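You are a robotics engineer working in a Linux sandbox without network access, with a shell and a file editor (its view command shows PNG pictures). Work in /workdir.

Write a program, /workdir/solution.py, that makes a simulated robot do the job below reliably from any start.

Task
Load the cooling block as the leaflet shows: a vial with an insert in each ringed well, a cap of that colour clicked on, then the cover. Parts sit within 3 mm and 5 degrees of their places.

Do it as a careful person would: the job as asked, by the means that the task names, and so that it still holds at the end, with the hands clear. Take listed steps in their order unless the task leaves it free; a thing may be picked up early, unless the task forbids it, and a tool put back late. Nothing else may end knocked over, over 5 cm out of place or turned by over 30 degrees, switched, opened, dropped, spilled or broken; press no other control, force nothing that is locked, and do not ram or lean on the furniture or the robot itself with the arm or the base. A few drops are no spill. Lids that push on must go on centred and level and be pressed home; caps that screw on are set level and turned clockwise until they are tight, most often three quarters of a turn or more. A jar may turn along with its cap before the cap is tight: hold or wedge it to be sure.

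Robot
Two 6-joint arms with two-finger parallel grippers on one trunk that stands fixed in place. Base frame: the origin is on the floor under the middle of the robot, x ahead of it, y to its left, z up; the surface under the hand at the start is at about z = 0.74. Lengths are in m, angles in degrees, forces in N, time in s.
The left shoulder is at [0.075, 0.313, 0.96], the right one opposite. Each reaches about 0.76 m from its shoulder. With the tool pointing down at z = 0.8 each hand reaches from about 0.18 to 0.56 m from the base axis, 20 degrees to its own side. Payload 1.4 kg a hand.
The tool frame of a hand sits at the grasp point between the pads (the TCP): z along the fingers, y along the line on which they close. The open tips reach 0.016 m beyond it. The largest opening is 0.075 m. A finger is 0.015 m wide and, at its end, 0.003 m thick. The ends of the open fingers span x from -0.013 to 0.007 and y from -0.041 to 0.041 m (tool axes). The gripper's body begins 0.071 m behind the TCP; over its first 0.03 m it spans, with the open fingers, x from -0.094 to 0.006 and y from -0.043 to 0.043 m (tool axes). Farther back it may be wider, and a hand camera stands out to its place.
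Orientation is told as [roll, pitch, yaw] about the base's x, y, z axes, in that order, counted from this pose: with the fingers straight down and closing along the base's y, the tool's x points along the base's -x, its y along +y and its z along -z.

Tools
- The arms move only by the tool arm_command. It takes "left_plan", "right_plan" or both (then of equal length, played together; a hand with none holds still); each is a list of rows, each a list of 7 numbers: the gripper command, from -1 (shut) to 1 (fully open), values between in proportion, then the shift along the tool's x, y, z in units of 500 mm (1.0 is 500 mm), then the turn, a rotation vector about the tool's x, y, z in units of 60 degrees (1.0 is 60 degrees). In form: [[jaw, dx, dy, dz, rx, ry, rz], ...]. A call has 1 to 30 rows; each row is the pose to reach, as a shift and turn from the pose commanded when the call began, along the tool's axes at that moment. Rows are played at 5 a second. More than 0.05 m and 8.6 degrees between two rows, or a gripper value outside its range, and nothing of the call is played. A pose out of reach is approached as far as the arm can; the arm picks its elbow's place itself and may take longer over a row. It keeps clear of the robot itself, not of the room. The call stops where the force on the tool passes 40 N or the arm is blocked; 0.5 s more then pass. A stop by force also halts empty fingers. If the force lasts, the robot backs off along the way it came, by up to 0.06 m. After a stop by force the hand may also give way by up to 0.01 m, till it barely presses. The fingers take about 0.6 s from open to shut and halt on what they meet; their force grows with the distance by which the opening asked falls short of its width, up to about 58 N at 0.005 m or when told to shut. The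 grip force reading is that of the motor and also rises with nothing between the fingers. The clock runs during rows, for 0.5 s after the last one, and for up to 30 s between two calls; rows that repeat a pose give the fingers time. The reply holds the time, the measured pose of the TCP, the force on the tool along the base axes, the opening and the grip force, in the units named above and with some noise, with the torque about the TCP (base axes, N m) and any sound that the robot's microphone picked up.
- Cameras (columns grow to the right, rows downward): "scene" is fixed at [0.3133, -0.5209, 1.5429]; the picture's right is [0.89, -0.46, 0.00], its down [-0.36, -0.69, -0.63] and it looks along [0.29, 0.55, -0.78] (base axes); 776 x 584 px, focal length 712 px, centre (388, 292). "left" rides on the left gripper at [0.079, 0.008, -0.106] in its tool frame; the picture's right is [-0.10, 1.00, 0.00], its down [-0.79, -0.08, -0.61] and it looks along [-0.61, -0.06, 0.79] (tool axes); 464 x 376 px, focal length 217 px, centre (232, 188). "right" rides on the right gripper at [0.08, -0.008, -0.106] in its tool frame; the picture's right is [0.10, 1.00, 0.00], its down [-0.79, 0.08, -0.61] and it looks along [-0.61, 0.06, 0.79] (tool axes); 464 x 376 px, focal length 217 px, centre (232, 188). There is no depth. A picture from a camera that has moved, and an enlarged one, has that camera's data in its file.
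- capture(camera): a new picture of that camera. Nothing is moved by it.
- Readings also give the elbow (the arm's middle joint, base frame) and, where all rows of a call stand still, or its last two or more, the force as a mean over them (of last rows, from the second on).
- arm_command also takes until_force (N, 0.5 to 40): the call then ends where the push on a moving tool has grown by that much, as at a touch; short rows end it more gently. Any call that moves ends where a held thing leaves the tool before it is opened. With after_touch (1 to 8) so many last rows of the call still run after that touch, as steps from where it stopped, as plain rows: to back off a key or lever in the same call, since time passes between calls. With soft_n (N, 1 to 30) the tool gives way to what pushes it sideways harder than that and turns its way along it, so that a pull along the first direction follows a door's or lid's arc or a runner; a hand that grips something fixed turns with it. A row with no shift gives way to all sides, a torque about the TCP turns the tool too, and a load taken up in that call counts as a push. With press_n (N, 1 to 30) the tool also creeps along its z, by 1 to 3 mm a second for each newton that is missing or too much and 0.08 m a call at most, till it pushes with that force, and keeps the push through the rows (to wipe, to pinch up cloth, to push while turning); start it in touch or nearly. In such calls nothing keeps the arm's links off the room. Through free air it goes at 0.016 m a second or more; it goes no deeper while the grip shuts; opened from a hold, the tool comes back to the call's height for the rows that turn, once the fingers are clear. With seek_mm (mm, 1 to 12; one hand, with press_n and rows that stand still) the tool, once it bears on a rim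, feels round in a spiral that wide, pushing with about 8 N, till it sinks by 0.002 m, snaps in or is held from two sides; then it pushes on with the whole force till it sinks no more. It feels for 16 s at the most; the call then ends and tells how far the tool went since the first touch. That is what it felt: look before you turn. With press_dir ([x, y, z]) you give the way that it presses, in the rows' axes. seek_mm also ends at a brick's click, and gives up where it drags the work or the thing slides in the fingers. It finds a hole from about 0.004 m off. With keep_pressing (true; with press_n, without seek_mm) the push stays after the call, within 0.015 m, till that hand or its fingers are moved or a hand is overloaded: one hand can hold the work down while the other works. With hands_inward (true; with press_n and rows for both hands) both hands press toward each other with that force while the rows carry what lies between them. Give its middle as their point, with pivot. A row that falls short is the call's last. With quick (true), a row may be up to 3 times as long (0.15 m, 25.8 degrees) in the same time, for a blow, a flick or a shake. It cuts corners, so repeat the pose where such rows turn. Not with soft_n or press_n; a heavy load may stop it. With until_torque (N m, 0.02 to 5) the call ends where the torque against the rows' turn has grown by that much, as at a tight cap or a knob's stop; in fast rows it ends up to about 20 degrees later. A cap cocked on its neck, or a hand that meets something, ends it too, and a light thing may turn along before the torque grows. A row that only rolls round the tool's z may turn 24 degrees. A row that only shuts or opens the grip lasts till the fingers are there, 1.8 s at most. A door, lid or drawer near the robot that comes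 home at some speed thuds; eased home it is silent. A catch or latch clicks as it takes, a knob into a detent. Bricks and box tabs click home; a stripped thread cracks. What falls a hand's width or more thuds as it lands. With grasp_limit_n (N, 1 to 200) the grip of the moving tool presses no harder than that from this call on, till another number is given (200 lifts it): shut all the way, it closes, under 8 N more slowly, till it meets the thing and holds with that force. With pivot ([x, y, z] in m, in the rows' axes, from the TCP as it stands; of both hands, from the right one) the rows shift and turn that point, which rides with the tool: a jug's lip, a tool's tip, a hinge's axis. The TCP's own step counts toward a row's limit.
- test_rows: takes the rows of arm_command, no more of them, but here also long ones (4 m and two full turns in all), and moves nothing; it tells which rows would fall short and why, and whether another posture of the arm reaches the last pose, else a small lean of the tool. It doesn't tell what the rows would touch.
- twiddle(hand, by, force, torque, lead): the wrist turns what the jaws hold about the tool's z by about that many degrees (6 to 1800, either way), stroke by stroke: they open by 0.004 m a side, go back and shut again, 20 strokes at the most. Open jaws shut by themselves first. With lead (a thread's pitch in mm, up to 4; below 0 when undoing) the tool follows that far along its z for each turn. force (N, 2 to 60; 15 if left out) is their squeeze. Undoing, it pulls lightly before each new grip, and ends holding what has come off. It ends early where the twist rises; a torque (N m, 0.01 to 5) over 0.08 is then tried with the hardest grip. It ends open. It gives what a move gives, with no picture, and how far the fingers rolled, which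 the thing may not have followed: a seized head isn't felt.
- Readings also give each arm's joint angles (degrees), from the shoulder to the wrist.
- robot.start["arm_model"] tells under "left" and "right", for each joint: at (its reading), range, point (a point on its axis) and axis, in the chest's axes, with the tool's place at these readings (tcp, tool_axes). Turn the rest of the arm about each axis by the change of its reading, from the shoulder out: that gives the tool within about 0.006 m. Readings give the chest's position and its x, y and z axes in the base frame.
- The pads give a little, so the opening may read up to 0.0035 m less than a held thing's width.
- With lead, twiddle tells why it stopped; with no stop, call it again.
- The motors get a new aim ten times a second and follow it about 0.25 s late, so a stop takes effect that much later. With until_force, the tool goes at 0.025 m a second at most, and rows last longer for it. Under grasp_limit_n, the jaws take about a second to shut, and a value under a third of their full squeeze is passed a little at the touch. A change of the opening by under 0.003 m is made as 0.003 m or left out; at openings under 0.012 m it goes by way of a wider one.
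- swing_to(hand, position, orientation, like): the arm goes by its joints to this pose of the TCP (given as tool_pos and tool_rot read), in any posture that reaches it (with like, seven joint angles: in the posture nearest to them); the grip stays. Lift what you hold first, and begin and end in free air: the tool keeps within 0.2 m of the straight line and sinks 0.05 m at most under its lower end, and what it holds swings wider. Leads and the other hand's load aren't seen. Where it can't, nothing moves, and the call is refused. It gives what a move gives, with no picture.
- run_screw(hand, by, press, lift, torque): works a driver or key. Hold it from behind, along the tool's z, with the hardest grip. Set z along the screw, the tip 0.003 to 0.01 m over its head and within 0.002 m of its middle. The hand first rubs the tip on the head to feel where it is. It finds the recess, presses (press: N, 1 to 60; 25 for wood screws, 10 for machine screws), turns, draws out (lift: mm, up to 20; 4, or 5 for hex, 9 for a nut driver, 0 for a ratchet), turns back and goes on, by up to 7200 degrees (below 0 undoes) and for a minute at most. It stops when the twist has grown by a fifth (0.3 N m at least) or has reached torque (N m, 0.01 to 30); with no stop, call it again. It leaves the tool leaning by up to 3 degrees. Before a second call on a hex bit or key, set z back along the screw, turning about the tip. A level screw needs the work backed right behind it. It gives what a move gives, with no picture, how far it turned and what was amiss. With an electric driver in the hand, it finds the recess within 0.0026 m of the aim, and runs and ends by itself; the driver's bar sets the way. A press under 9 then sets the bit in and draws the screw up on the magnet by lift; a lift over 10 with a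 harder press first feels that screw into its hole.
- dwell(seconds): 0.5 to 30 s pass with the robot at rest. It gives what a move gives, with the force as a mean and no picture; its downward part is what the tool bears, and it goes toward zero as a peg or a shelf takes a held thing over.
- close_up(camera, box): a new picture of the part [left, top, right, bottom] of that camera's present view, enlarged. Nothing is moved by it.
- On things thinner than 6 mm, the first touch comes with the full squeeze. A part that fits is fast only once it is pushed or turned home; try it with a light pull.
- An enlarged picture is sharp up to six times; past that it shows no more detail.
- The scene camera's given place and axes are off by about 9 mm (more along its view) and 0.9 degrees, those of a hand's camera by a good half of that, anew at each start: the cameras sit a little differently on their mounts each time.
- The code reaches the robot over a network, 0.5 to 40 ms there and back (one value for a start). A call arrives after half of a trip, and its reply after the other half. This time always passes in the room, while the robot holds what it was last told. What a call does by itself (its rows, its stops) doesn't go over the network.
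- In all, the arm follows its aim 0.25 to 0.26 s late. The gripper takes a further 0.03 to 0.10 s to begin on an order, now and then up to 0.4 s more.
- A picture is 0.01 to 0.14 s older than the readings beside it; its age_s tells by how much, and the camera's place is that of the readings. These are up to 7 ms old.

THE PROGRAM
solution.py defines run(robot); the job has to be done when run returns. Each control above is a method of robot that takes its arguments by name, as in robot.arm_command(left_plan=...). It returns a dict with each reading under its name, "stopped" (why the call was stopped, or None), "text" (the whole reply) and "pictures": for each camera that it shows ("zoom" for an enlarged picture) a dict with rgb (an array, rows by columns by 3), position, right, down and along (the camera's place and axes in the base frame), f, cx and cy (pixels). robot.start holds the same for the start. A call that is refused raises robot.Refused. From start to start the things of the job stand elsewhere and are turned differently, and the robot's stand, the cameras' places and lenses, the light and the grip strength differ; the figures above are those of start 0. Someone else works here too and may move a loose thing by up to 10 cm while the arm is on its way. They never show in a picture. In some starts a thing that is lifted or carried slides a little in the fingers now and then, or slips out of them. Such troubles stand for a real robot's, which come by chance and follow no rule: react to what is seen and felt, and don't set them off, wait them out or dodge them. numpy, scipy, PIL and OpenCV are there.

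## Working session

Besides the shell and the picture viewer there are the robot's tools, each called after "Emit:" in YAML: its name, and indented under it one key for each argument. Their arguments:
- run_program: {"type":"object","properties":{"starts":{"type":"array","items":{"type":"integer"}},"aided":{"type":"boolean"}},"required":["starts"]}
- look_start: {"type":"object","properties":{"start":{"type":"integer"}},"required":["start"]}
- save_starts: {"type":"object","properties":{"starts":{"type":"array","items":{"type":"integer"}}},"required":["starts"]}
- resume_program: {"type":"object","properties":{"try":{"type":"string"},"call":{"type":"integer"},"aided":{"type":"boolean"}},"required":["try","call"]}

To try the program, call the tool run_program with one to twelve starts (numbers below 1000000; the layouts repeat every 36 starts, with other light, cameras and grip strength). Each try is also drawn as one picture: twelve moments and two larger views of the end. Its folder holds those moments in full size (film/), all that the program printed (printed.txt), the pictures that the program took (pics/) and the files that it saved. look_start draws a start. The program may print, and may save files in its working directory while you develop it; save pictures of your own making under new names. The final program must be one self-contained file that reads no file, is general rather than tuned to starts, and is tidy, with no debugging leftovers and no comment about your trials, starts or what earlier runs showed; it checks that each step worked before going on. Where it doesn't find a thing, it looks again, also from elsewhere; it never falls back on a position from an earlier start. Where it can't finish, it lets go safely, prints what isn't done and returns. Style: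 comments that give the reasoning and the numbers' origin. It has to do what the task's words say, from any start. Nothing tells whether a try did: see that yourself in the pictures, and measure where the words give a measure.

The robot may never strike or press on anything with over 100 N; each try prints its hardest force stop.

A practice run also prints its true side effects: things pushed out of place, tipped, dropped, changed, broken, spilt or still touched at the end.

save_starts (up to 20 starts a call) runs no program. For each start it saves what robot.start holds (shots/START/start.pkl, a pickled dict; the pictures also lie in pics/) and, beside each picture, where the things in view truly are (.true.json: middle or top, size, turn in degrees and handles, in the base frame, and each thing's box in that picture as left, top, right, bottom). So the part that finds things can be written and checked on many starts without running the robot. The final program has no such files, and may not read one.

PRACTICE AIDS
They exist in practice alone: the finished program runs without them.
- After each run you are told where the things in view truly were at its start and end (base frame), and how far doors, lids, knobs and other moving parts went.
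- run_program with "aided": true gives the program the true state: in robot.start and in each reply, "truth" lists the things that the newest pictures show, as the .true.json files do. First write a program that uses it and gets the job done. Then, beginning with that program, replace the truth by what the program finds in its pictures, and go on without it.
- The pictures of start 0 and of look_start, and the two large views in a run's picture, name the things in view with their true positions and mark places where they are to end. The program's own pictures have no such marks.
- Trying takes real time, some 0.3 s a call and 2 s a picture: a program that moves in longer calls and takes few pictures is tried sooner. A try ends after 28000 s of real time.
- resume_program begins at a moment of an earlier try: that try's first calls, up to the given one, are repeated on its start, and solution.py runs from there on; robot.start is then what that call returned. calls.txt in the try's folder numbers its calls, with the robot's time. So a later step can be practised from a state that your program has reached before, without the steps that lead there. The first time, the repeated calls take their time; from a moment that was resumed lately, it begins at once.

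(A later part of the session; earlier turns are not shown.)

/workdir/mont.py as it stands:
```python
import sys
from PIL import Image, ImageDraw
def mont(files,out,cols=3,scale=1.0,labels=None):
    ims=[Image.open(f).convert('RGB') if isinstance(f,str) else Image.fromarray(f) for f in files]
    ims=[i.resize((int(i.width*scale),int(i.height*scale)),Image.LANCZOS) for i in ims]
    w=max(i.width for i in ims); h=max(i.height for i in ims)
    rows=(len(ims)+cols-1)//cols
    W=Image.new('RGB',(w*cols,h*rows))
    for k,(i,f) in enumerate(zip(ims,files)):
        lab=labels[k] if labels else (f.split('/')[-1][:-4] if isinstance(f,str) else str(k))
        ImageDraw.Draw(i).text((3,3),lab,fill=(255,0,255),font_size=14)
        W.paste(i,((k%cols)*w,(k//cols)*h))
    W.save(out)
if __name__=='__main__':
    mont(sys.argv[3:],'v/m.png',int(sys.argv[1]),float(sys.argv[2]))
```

```bash
cd /workdir; cut -c1-230 runs/015_start8/log.txt
```

```text
[15] fingers left 0.995 [ -1.9    0.38  -2.2    0.     0.   -10.52]
[34] fingers right 0.973 [ 1.85 -1.68  5.76  0.    0.    0.65]
[54] survey [('vial', np.True_, array([0.53, 0.21, 0.77])), ('vial', np.True_, array([0.54, 0.17, 0.77])), ('vial', np.True_, array([0.52, 0.26, 0.77])), ('insert', np.True_, array([0.48, 0.25, 0.77])), ('insert', np.True_, array(
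[54] == vial green az -15.6 lean 25.0 0.0247
[56] pick look 0.907 [108] [ 0.41 -0.09 -0.01]
[58] pick look 0.892 [111] [-0.09  0.06 -0.02]
[59] at grasp True [ 0.47 -0.14 -0.24 -0.06 -1.3   1.3 ]
[60] grip 0.0138 16.0
[65] held [0.93 0.88] [75 86] [ 0.33  0.14 -1.55 -9.29 -6.3   4.53]
[65] error [-1.89  1.78  8.75] tilt [ 0.81  0.14 -0.  ]
[68] held [0.86 0.98] [85 86] [ 0.01 -0.14  0.11 10.5  -3.2  -4.86]
[68] error [-2.13 -0.21  3.7 ] tilt [-0.56  0.3   0.  ]
[71] held [0.83 0.78] [87 86] [-0.06 -0.01 -0.03 -0.31 -2.24  0.13]
[71] error [-2.12  0.83  0.29] tilt [-0.29  0.49  0.  ]
[74] held [0.84 0.94] [83 86] [ 0.09  0.03 -0.   -0.69  6.15  0.33]
[74] error [ 0.86 -0.84  2.52] tilt [-0.23  0.3   0.  ]
[77] held [0.82 0.95] [84 86] [-0.01  0.07  0.05 -1.64 -0.83  0.8 ]
[77] error [1.84 0.28 2.52] tilt [ 0.1  -0.02  0.  ]
[80] held [0.85 0.98] [84 86] [-0.03  0.   -0.    0.83 -0.19 -0.38]
[80] error [1.44 0.6  1.74] tilt [ 0.1   0.02 -0.  ]
[82] seek ['clock: 77.8', 'left_tool_pos: [0.4592, -0.0346, 0.8]'] None [  1.33   1.05  -4.99 -42.94 -44.17 -15.97] [-7.   4.6  6.8]
[84] held [0.74 0.89] [77 57] [ 1.83  0.1  -0.69 -5.82 54.01  2.77]
[84] after [ 0.69 -0.65 -2.66] [-0.32 -0.18  0.  ]
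[86] == vial yellow az -10.7 lean 25.0 0.0247
[91] pick look 0.852 [108] [-0.12  0.68  0.03]
[93] pick look 0.876 [113] [-0.15 -0.09  0.06]
[97] at grasp True [ 1.03 -0.18  0.44 -0.32 -0.72  0.03]
[98] grip 0.0138 17.1
[103] held [0.87 0.91] [69 76] [  0.25  -0.1   -1.89  -5.99 -13.97   3.01]
[103] error [-1.28 -0.73  9.95] tilt [ 0.14 -0.33  0.  ]
[106] held [0.86 0.82] [80 76] [-0.02  0.09  0.05 -8.44 -3.93  3.81]
[106] error [-0.31 -0.29  4.03] tilt [ 0.37 -0.6   0.  ]
[109] held [0.73 0.86] [85 77] [-0.03  0.06  0.1  -4.34 -5.69  1.96]
[109] error [-0.16  1.18  1.61] tilt [ 0.29 -0.61  0.  ]
[112] held [0.75 0.83] [83 77] [ 0.04 -0.02 -0.07  3.68  3.98 -1.63]
[112] error [ 0.69 -0.4   1.36] tilt [-0.11  0.4   0.  ]
[115] held [0.75 0.86] [84 76] [-0.05 -0.   -0.03 -0.11 -1.42  0.05]
[115] error [ 0.37 -0.14  0.95] tilt [-0.11  0.38  0.  ]
[116] seek ['clock: 128.1', 'left_tool_pos: [0.4991, 0.0054, 0.7825]'] None [  0.2    1.03 -20.32 -25.62 -26.87 -21.27] [-0.6 -1.2  7.4]
[118] held [0.78 0.5 ] [32  9] [ 0.64  0.43 -0.06 -3.45 26.45  1.72]
[118] after [  0.49  -0.4  -18.  ] [-0.83  0.07  0.  ]
[120] == vial red az -5.5 lean 25.0 0.0247
[125] pick look 0.852 [108] [-0.4   0.4   0.29]
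[127] pick look 0.839 [118] [-0.43  0.23  0.18]
[133] at grasp True [ 0.58 -0.46 -0.39  0.52 -0.72  0.43]
[134] grip 0.0138 16.4
[139] held [0.93 0.89] [73 84] [  0.2    0.4   -1.46 -15.99 -18.9    7.6 ]
[139] error [-1.67 -1.1   9.79] tilt [ 0.67 -0.78  0.  ]
[142] held [0.86 0.86] [83 84] [ 0.   -0.09  0.09  9.19  2.   -4.14]
[142] error [-1.57 -0.31  2.05] tilt [-0.27  0.43  0.  ]
[145] held [0.76 0.86] [86 84] [ -0.07   0.11  -0.02 -10.98 -11.5    4.91]
[145] error [-0.89  0.59  2.13] tilt [ 0.03 -0.48  0.  ]
[148] held [0.78 0.89] [86 83] [ 0.02  0.05  0.01 -7.57  2.17  3.27]
[148] error [0.06 0.12 2.2 ] tilt [ 0.45 -0.65  0.  ]
[149] seek ['clock: 179.0', 'left_tool_pos: [0.458, 0.0443, 0.7988]'] None [  0.06   0.03  -6.02 -16.76 -27.26  -4.04] [-5.9  3.6  8. ]
[151] held [0.86 0.83] [71 53] [ 0.49 -0.24 -0.08 21.01 15.17 -9.46]
[151] after [ 0.79 -0.66 -2.53] [-1.29 -0.92  0.  ]
[153] == insert green az -17.9 lean 25.0 0.0179
[158] pick look 0.436 [110] [-2.8  -1.99  0.24]
[160] pick look 0.492 [122] [-2.39 -0.23  0.39]
[166] at grasp False [ 1.32 -0.72  2.05 -3.29 -5.91 -0.15]
[167] grip 0.0064 41.8
[172] held [0.89 0.19] [88 90] [ 2.43  0.27 -2.73 -7.68 24.76  3.63]
[172] vial [0.74 0.79] [ 96 112] [ 0.22 -0.22  0.17  4.18 -0.7   0.  ]
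[172] error [-3.9   3.37  8.44] tilt [ 1.82  1.33 -0.  ]
[175] held [0.82 0.07] [88 84] [-2.1  -0.21 -0.04  2.32 -1.55 -1.33]
[175] error [-2.28 -0.27 -1.13] tilt [ 0.44  0.57 -0.  ]
[178] held [0.85 0.13] [95 90] [  1.38   0.11   1.85  -1.23 -17.3    0.66]
[178] error [-0.69 -1.47  0.55] tilt [-0.87 -0.89  0.  ]
[181] held [0.88 0.12] [84 89] [ 0.34 -0.04 -0.86  1.13 27.58 -0.65]
[181] error [ 0.23 -0.81  8.17] tilt [ 0.2   0.56 -0.  ]
[184] held [0.94 0.12] [81 86] [-0.3   0.   -1.26 -0.23  6.71  0.1 ]
[184] error [ 2.35 -0.98  8.32] tilt [ 0.17  0.47 -0.  ]
[187] held [0.87 0.06] [89 85] [ -0.93  -0.07   0.03   1.93 -23.22  -0.95]
[187] error [ 0.6   1.72 -0.72] tilt [-0.55 -0.36  0.  ]
[189] seek ['clock: 233.6', 'left_tool_pos: [0.4578, -0.0341, 0.808]'] None [ -0.06  -0.09 -30.05 -45.99 -52.25  -1.65] [0.6 0.  6.5]
[191] held [0.01 0.25] [71 72] [ -1.05  -0.23   0.9    2.4  -21.39  -1.18]
[191] after [  3.36  -2.19 -28.2 ] [-3.81 -4.37  0.  ]
[193] == insert yellow az -12.7 lean 25.0 0.0179
[198] pick look 0.377 [106] [-2.29 -1.2   0.13]
[200] pick look 0.508 [124] [-2.77 -1.32  0.26]
[207] at grasp False [ 1.78 -0.23  1.35 -1.6  -8.31  3.06]
[208] grip 0.0062 43.4
[213] held [0.88 0.24] [82 87] [ 2.08 -0.03 -0.79 -1.13 21.85  0.62]
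[213] vial [0.81 0.91] [ 96 104] [ 0.2  -0.33 -0.01  5.11  3.03  0.  ]
[213] error [-2.28  3.33  8.59] tilt [ 1.16  1.14 -0.  ]
[216] held [0.89 0.44] [92 89] [ -1.57  -0.08   0.05   3.43 -69.5   -1.45]
[216] error [-1.71  1.75 -0.69] tilt [-1.77 -3.02  0.  ]
[219] held [0.88 0.58] [89 92] [ 1.15 -0.03  1.08  1.3  23.8  -0.57]
[219] error [ 0.89 -0.95  7.15] tilt [-0.23 -0.06  0.  ]
[222] held [0.85 0.25] [89 92] [ 0.01 -0.    0.08 -1.46  2.02  0.61]
[222] error [ 2.2  -1.86  5.6 ] tilt [-0.21 -0.16  0.  ]
[225] held [0.8  0.13] [101  92] [ -0.7    0.01   0.05   2.85 -63.28  -1.04]
[225] error [ 0.95 -0.98  1.9 ] tilt [-1.91 -2.96  0.  ]
[228] held [0.85 0.14] [101  93] [ -0.42  -0.04  -0.04   0.99 -15.03  -0.36]
[228] error [-0.41 -0.47  1.95] tilt [-0.84 -1.25  0.  ]
[229] seek ['clock: 288.0', 'left_tool_pos: [0.4995, 0.001, 0.8088]'] None [  0.15  -0.6  -34.14  -5.86 -24.54   6.81] [-5.   4.5  7. ]
[231] held [0.01 0.01] [74 68] [-0.89 -0.05  0.26 -0.51  6.31  0.05]
[231] after [  2.37  -1.39 -30.75] [-1.  -2.5  0. ]
[233] == insert red az -7.0 lean 25.0 0.0179
[238] pick look 0.272 [103] [-0.2  -2.91  0.16]
[240] pick look 0.257 [105] [ 0.3  -1.34  0.19]
[243] at grasp True [-0.95 -0.11 -0.81 -0.49  0.08  0.15]
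[244] grip 0 44.6
[249] held [0.15 0.  ] [91 94] [ 0.04  0.5   0.21 -2.11 -0.5   1.52]
[249] vial [0.93 0.8 ] [ 95 122] [ 0.1   0.07  0.09  0.91 -0.87  0.  ]
[249] error [1.23 1.29 8.05] tilt [ 0.12 -0.29  0.  ]
[252] held [0.14 0.  ] [94 88] [ -3.41   1.3   -0.09  -2.63 -32.07   2.87]
[252] error [4.25 0.26 4.92] tilt [-0.6  -1.91  0.  ]
[255] held [0.11 0.02] [94 85] [ -3.39   0.84   0.17  -2.31 -31.76   1.13]
[255] error [2.97 1.08 1.67] tilt [-0.58 -1.94  0.  ]
[258] held [0.16 0.  ] [83 82] [ -4.59   1.57  -0.55 -22.84 -52.31   7.53]
[258] error [ 5.37 -0.54  4.14] tilt [-0.56 -4.04  0.  ]
[261] held [0.11 0.  ] [76 77] [ -3.54  -0.38  -1.04  -5.77 -35.21   5.66]
[261] error [ 1.51 -3.32  6.03] tilt [-0.35 -2.67  0.  ]
[264] held [0.04 0.  ] [73 79] [ 0.29 -0.42  0.   15.37  5.34 -4.85]
[264] error [-1.9  -2.66  3.08] tilt [-0.94  0.29  0.  ]
[266] seek ['clock: 339.3', 'left_tool_pos: [0.4529, 0.0435, 0.8066]'] None [  1.2    0.19 -30.71 -36.45 -26.11 -22.55] [ 0.6 -1.4  5.8]
[268] held [0.17 0.  ] [70 76] [ 1.49 -1.92  0.08 29.07 16.45 -2.56]
[268] after [ -0.43  -5.49 -27.31] [-3.93  0.41  0.  ]
[270] == green cap green az -14.9 lean 25.0 0.0256
[275] pick look 0.0886 [79] [ 1.37 -2.62  0.12]
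[277] pick look 0.127 [79] [-1.6  -1.49 -0.03]
[279] at grasp True [ 1.06 -0.15  0.31 -0.31 -2.08  0.7 ]
[280] grip 0 0
[287] held [0. 0.] [56 43] [ 0. -0. -0. -0.  0. -0.]
[287] vial [0.88 0.79] [100 111] [ 0.17 -0.2  -0.01 -1.54 -1.2  -0.  ]
[287] error [-2.79  0.32  6.74] tilt [ 0.42  0.64 -0.  ]
[290] held [0. 0.] [56 43] [ 0. -0. -0.  0.  0. -0.]
[290] error [-1.94 -0.39  1.93] tilt [ 0.05  0.25 -0.  ]
[293] held [0. 0.] [56 43] [ 0. -0. -0.  0.  0. -0.]
[293] error [-1.96 -0.14  2.28] tilt [ 0.1   0.31 -0.  ]
[296] held [0. 0.] [56 44] [ 0. -0. -0. -0.  0. -0.]
[296] error [-0.69  0.43  2.48] tilt [ 0.16  0.07 -0.  ]
[299] held [0. 0.] [57 44] [ 0. -0. -0.  0. -0. -0.]
[299] error [ 1.9  -1.44  2.73] tilt [-0.35 -0.54  0.  ]
[302] held [0. 0.] [57 43] [ 0. -0. -0.  0.  0.  0.]
[302] error [ 0.3  -0.11  2.48] tilt [-0.05 -0.13  0.  ]
[303] seek ['clock: 388.2', 'left_tool_pos: [0.4592, -0.036, 0.8039]'] None [  -0.86    0.38   -8.26 -137.87 -187.51   -9.62] [1.  0.1 9.9]
[305] held [0. 0.] [57 44] [ 0. -0. -0. -0.  0. -0.]
[305] after [ 4.1  -3.21 -1.58] [ -8.43 -11.3    0.  ]
[307] == yellow cap yellow az -8.8 lean 20.0 0.0256
[312] pick look 0.0759 [79] [ 1.2  -1.05  0.07]
[314] pick look 0.114 [79] [-1.01 -1.06 -0.03]
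[319] at grasp True [-0.96 -0.04  0.46 -1.7   2.04  0.07]
[320] grip 0 9.1
[325] held [0. 0.] [56 42] [ 0. -0. -0. -0. -0. -0.]
[325] vial [0.9  0.91] [ 98 106] [-0.14  0.32  0.01 -3.02 -8.53  0.  ]
[325] error [ 0.51 -0.53  8.2 ] tilt [ 0.28 -0.27  0.  ]
[328] held [0.02 0.05] [54 39] [-1.94  0.05  0.64 -2.17 -3.08  0.8 ]
[328] error [ 0.63 -0.9   2.82] tilt [ 0.27 -0.28  0.  ]
[331] held [0.   0.05] [54 39] [ 0.03  0.    0.02 -0.01 -0.13  0.  ]
[331] error [-2.04 -0.91 -1.38] tilt [ 0.02  0.19 -0.  ]
[334] held [0.04 0.05] [55 41] [  0.97  -0.65  -0.71   6.86 -11.46  -1.52]
[334] error [-3.3  -0.17 -0.04] tilt [-0.58 -0.1   0.  ]
[337] held [0. 0.] [56 40] [ 0. -0. -0.  0.  0.  0.]
[337] error [ 1.48 -2.28 10.01] tilt [-0.82 -0.51  0.  ]
[340] held [0.02 0.07] [55 40] [-0.17 -0.05  0.38 -0.34  4.68  0.12]
[340] error [ 1.15 -0.49  2.39] tilt [-0.19  0.19  0.  ]
[342] seek ['clock: 442.7', 'left_tool_pos: [0.4978, 0.0038, 0.8051]'] None [  -2.15   -0.75   -7.61  -81.13 -149.06   16.02] [-2.6  2.3  9.1]
[344] held [0.04 0.11] [54 36] [-1.35  0.09 -1.01  0.15  8.42 -0.21]
[344] after [ 4.9  -2.26 -0.59] [-4.68 -8.44  0.  ]
[346] == red cap red az -20.5 lean 20.0 0.0256
[351] pick look 0.0633 [79] [ 1.4  -1.42  0.1 ]
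[353] pick look 0.0759 [79] [-1.48 -0.82 -0.07]
[355] at grasp True [ 0.2  -0.39  0.62 -0.68  4.23  1.63]
[356] grip 0.0007 0
[361] held [0. 0.] [53 39] [ 0. -0. -0.  0.  0.  0.]
[361] vial [0.82 0.78] [ 99 122] [-0.04  0.33  0.01 -0.23 -5.48 -0.  ]
[361] error [-1.2  -0.12  8.78] tilt [-0.    0.29  0.  ]
[364] held [0. 0.] [54 39] [-0. -0. -0. -0.  0.  0.]
[364] error [-1.01 -0.28  4.98] tilt [-0.15  0.07  0.  ]
[367] held [0. 0.] [53 39] [ 0. -0. -0.  0. -0. -0.]
[367] error [-1.09  0.06  1.72] tilt [-0.07  0.06  0.  ]
[370] held [0. 0.] [53 39] [ 0. -0. -0.  0.  0.  0.]
[370] error [-0.76 -0.09  1.01] tilt [-0.01  0.11  0.  ]
[373] held [0. 0.] [53 39] [ 0. -0. -0.  0.  0. -0.]
[373] error [ 0.15 -0.65  2.48] tilt [-0.07  0.03  0.  ]
[374] seek ['clock: 489.7', 'left_tool_pos: [0.4588, 0.045, 0.8078]'] None [  1.71   1.69  -4.53 -32.86 -18.88 -26.78] [-1.  -1.2  8.6]
[376] held [0. 0.] [53 39] [ 0. -0. -0.  0.  0. -0.]
[376] after [ 0.69 -1.51 -0.66] [-2.21 -0.93  0.  ]
```

View /workdir/runs/015_start8/film.png

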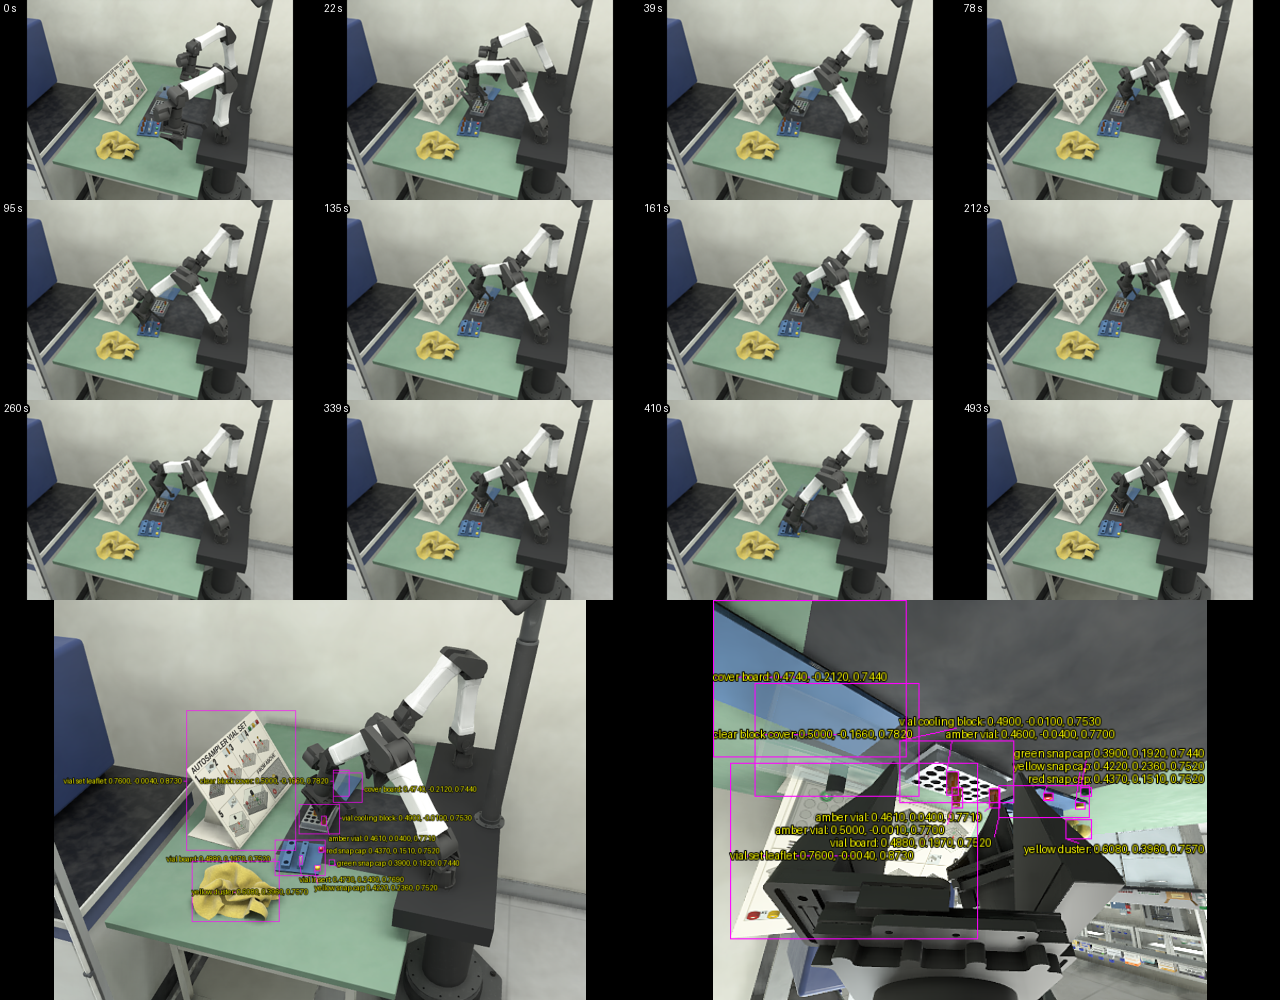

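```bash
cd /workdir; cat > sf.py <<'E'
import sys,glob
from mont import mont
d=sys.argv[1]; fs=[]
for n in sys.argv[2].split(','):
    g=sorted(glob.glob(f'{d}/fits/{int(n.split(":")[0]):04d}_*.jpg')); fs+=[g[int(n.split(':')[1])]] if ':' in n else g[:1]
mont(fs,'v/m.png',int(sys.argv[3]) if len(sys.argv)>3 else 1,float(sys.argv[4]) if len(sys.argv)>4 else 1)
E
python sf.py runs/015_start8 80,172,181 1 1
```

```text
(no output)
```

View /workdir/v/m.png

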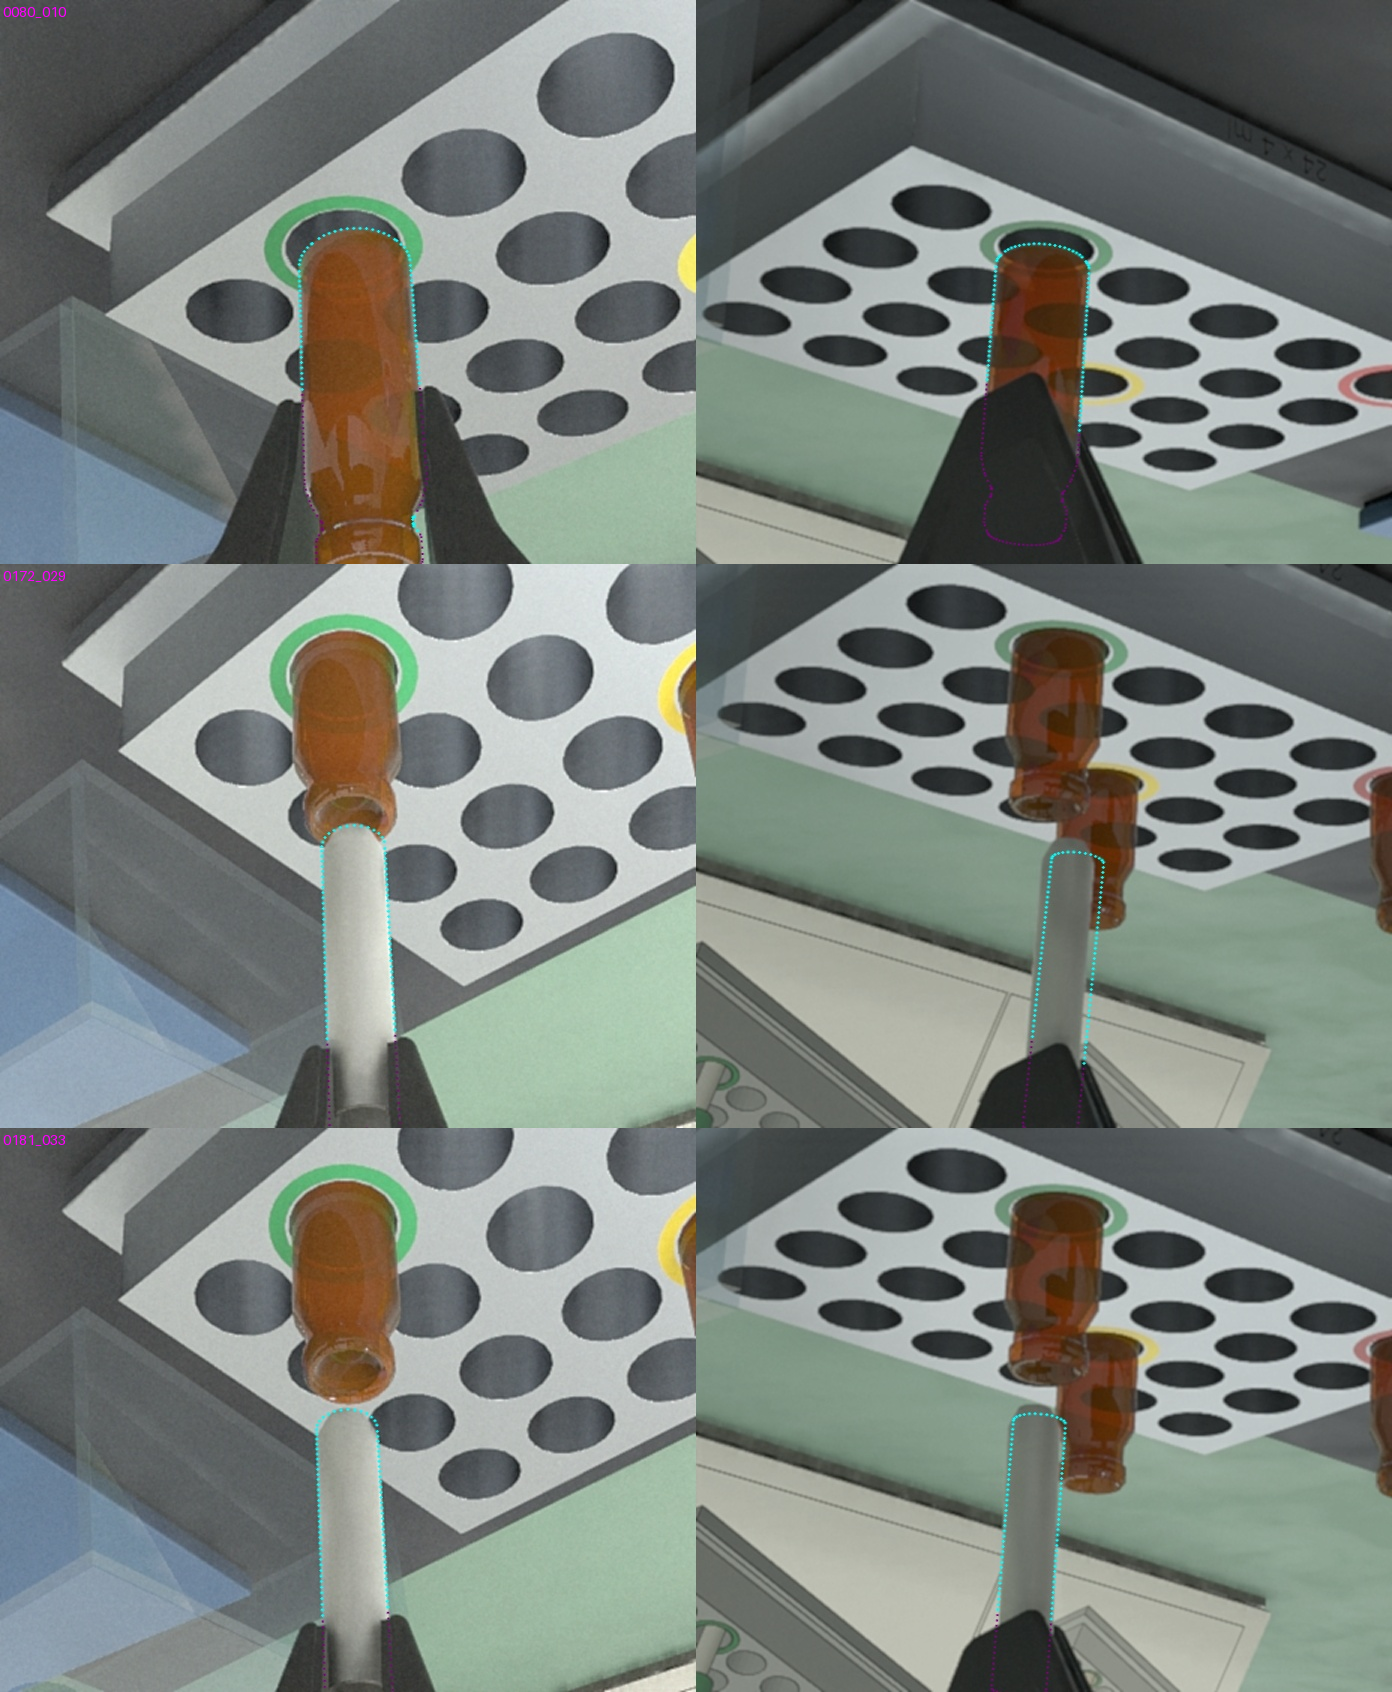

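```bash
cd /workdir && ls && wc -l src/*.py && cat build.sh dev.py harness.py
```

```text
__pycache__
an1.py
an2.py
an3.py
an4.py
an5.py
an6.py
build.sh
core.py
dev.py
exp1.py
exp2.py
exp3.py
fingers.pkl
harness.py
kin.py
listing.py
load2.py
mont.py
pics
pnp8.pkl
runs
sf.py
shots
solution.py
src
start0
t1.py
t10.py
t11.py
t2.py
t3.py
t4.py
t5.py
t6.py
t7.py
t8.py
t9.py
v
viz.py
  111 src/a_geometry.py
  118 src/b_view.py
  110 src/c_block.py
   93 src/d_outline.py
   61 src/e_hand.py
  229 src/f_arm.py
  139 src/g_parts.py
  211 src/h_bench.py
   41 src/i_grasps.py
  267 src/j_job.py
 1380 total
#!/bin/bash
cd /workdir; cat src/*.py > core.py
"""dev wrapper: logging, overlays"""
import traceback,time,os,re
import numpy as np,cv2
import core,harness,viz
np.set_printoptions(precision=2,suppress=True,linewidth=200)
def fmt(a):
    if isinstance(a,(float,np.floating)): return f'{a:.3g}' if abs(a)<1 else f'{a:.1f}'
    return str(a)
def make(robot,out='.'):
    f=open(out+'/log.txt','w'); t0=time.time()
    def log(self,*a): print(f'[{getattr(robot,"n",0)}]',*map(fmt,a),file=f,flush=True)
    core.Job.log=log
    fo=core.fit_outline
    if not hasattr(core,'_fo'): core._fo=fo
    os.makedirs(out+'/fits',exist_ok=True); cnt=[0]
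    def fit_outline(shape,T,views,*a,**k):
        fit=core._fo(shape,T,views,*a,**k)
        if len(views)<=2 and not isinstance(shape,core.Board):
            ims=[viz.draw(v,[(shape.outline(fit.T,v)[0],(0,255,255))],1.5) for v in views]; cnt[0]+=1
            cv2.imwrite(f'{out}/fits/{getattr(robot,"n",0):04d}_{cnt[0]:03d}.jpg',np.hstack(ims)[...,::-1])
        return fit
    core.fit_outline=fit_outline
    return core.Job(robot),f
def run(robot):
    r=harness.Logged(robot); job,f=make(r)
    try: job.run()
    except Exception: print(traceback.format_exc()[-600:]); traceback.print_exc(file=f)
    finally: r.save(); f.close()
"""dev only: logs calls, so that a try can be replayed offline"""
import pickle,time,zlib,cv2,numpy as np
def pack(r):
    if not isinstance(r,dict) or not r.get('pictures'): return r
    r=dict(r); r['pictures']={k:{**p,'rgb':None} for k,p in r['pictures'].items()}; return r
class Logged:
    def __init__(s,robot):
        s._r=robot; s.Refused=robot.Refused; s.start=robot.start; s.log=[]; s.n=0
    def __getattr__(s,name):
        def call(**kw):
            s.n+=1
            try: r=getattr(s._r,name)(**kw)
            except s.Refused as e:
                s.log.append((name,kw,('refused',str(e)))); raise
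            s.log.append((name,kw,pack(r))); return r
        return call
    def save(s,extra=None): pickle.dump((s.start,s.log,extra),open('calls.pkl','wb'))
class Refused(Exception): pass
class Replay:
    Refused=Refused
    def __init__(s,d):
        import glob
        s.d=d; s.start,s.log,s.extra=pickle.load(open(d+'/calls.pkl','rb')); s.n=0
        s.files=[f for f in sorted(glob.glob(d+'/pics/*.png'),key=lambda f:int(f.split('/')[-1].split('_')[0])) if not f.split('/')[-1].startswith('000_')]
        s.files=s.files[len(s.files)-sum(len(r.get('pictures') or {}) for _,_,r in s.log if isinstance(r,dict)):]
        k=0; s.index={}
        for i,(n,kw,r) in enumerate(s.log):
            if isinstance(r,dict) and r.get('pictures'): s.index[i]=s.files[k]; k+=1
    def reply(s,i):
        n,kw,r=s.log[i]
        if isinstance(r,tuple): raise Refused(r[1])
        if i in s.index:
            r=dict(r); r['pictures']={k:{**p,'rgb':cv2.imread(s.index[i])[...,::-1].copy()} for k,p in r['pictures'].items()}
        return r
    def __getattr__(s,name):
        def call(**kw):
            if s.n>=len(s.log) or s.log[s.n][0]!=name: raise EOFError(f'replay diverged at {s.n}: {name}')
            s.n+=1; return s.reply(s.n-1)
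        return call
```

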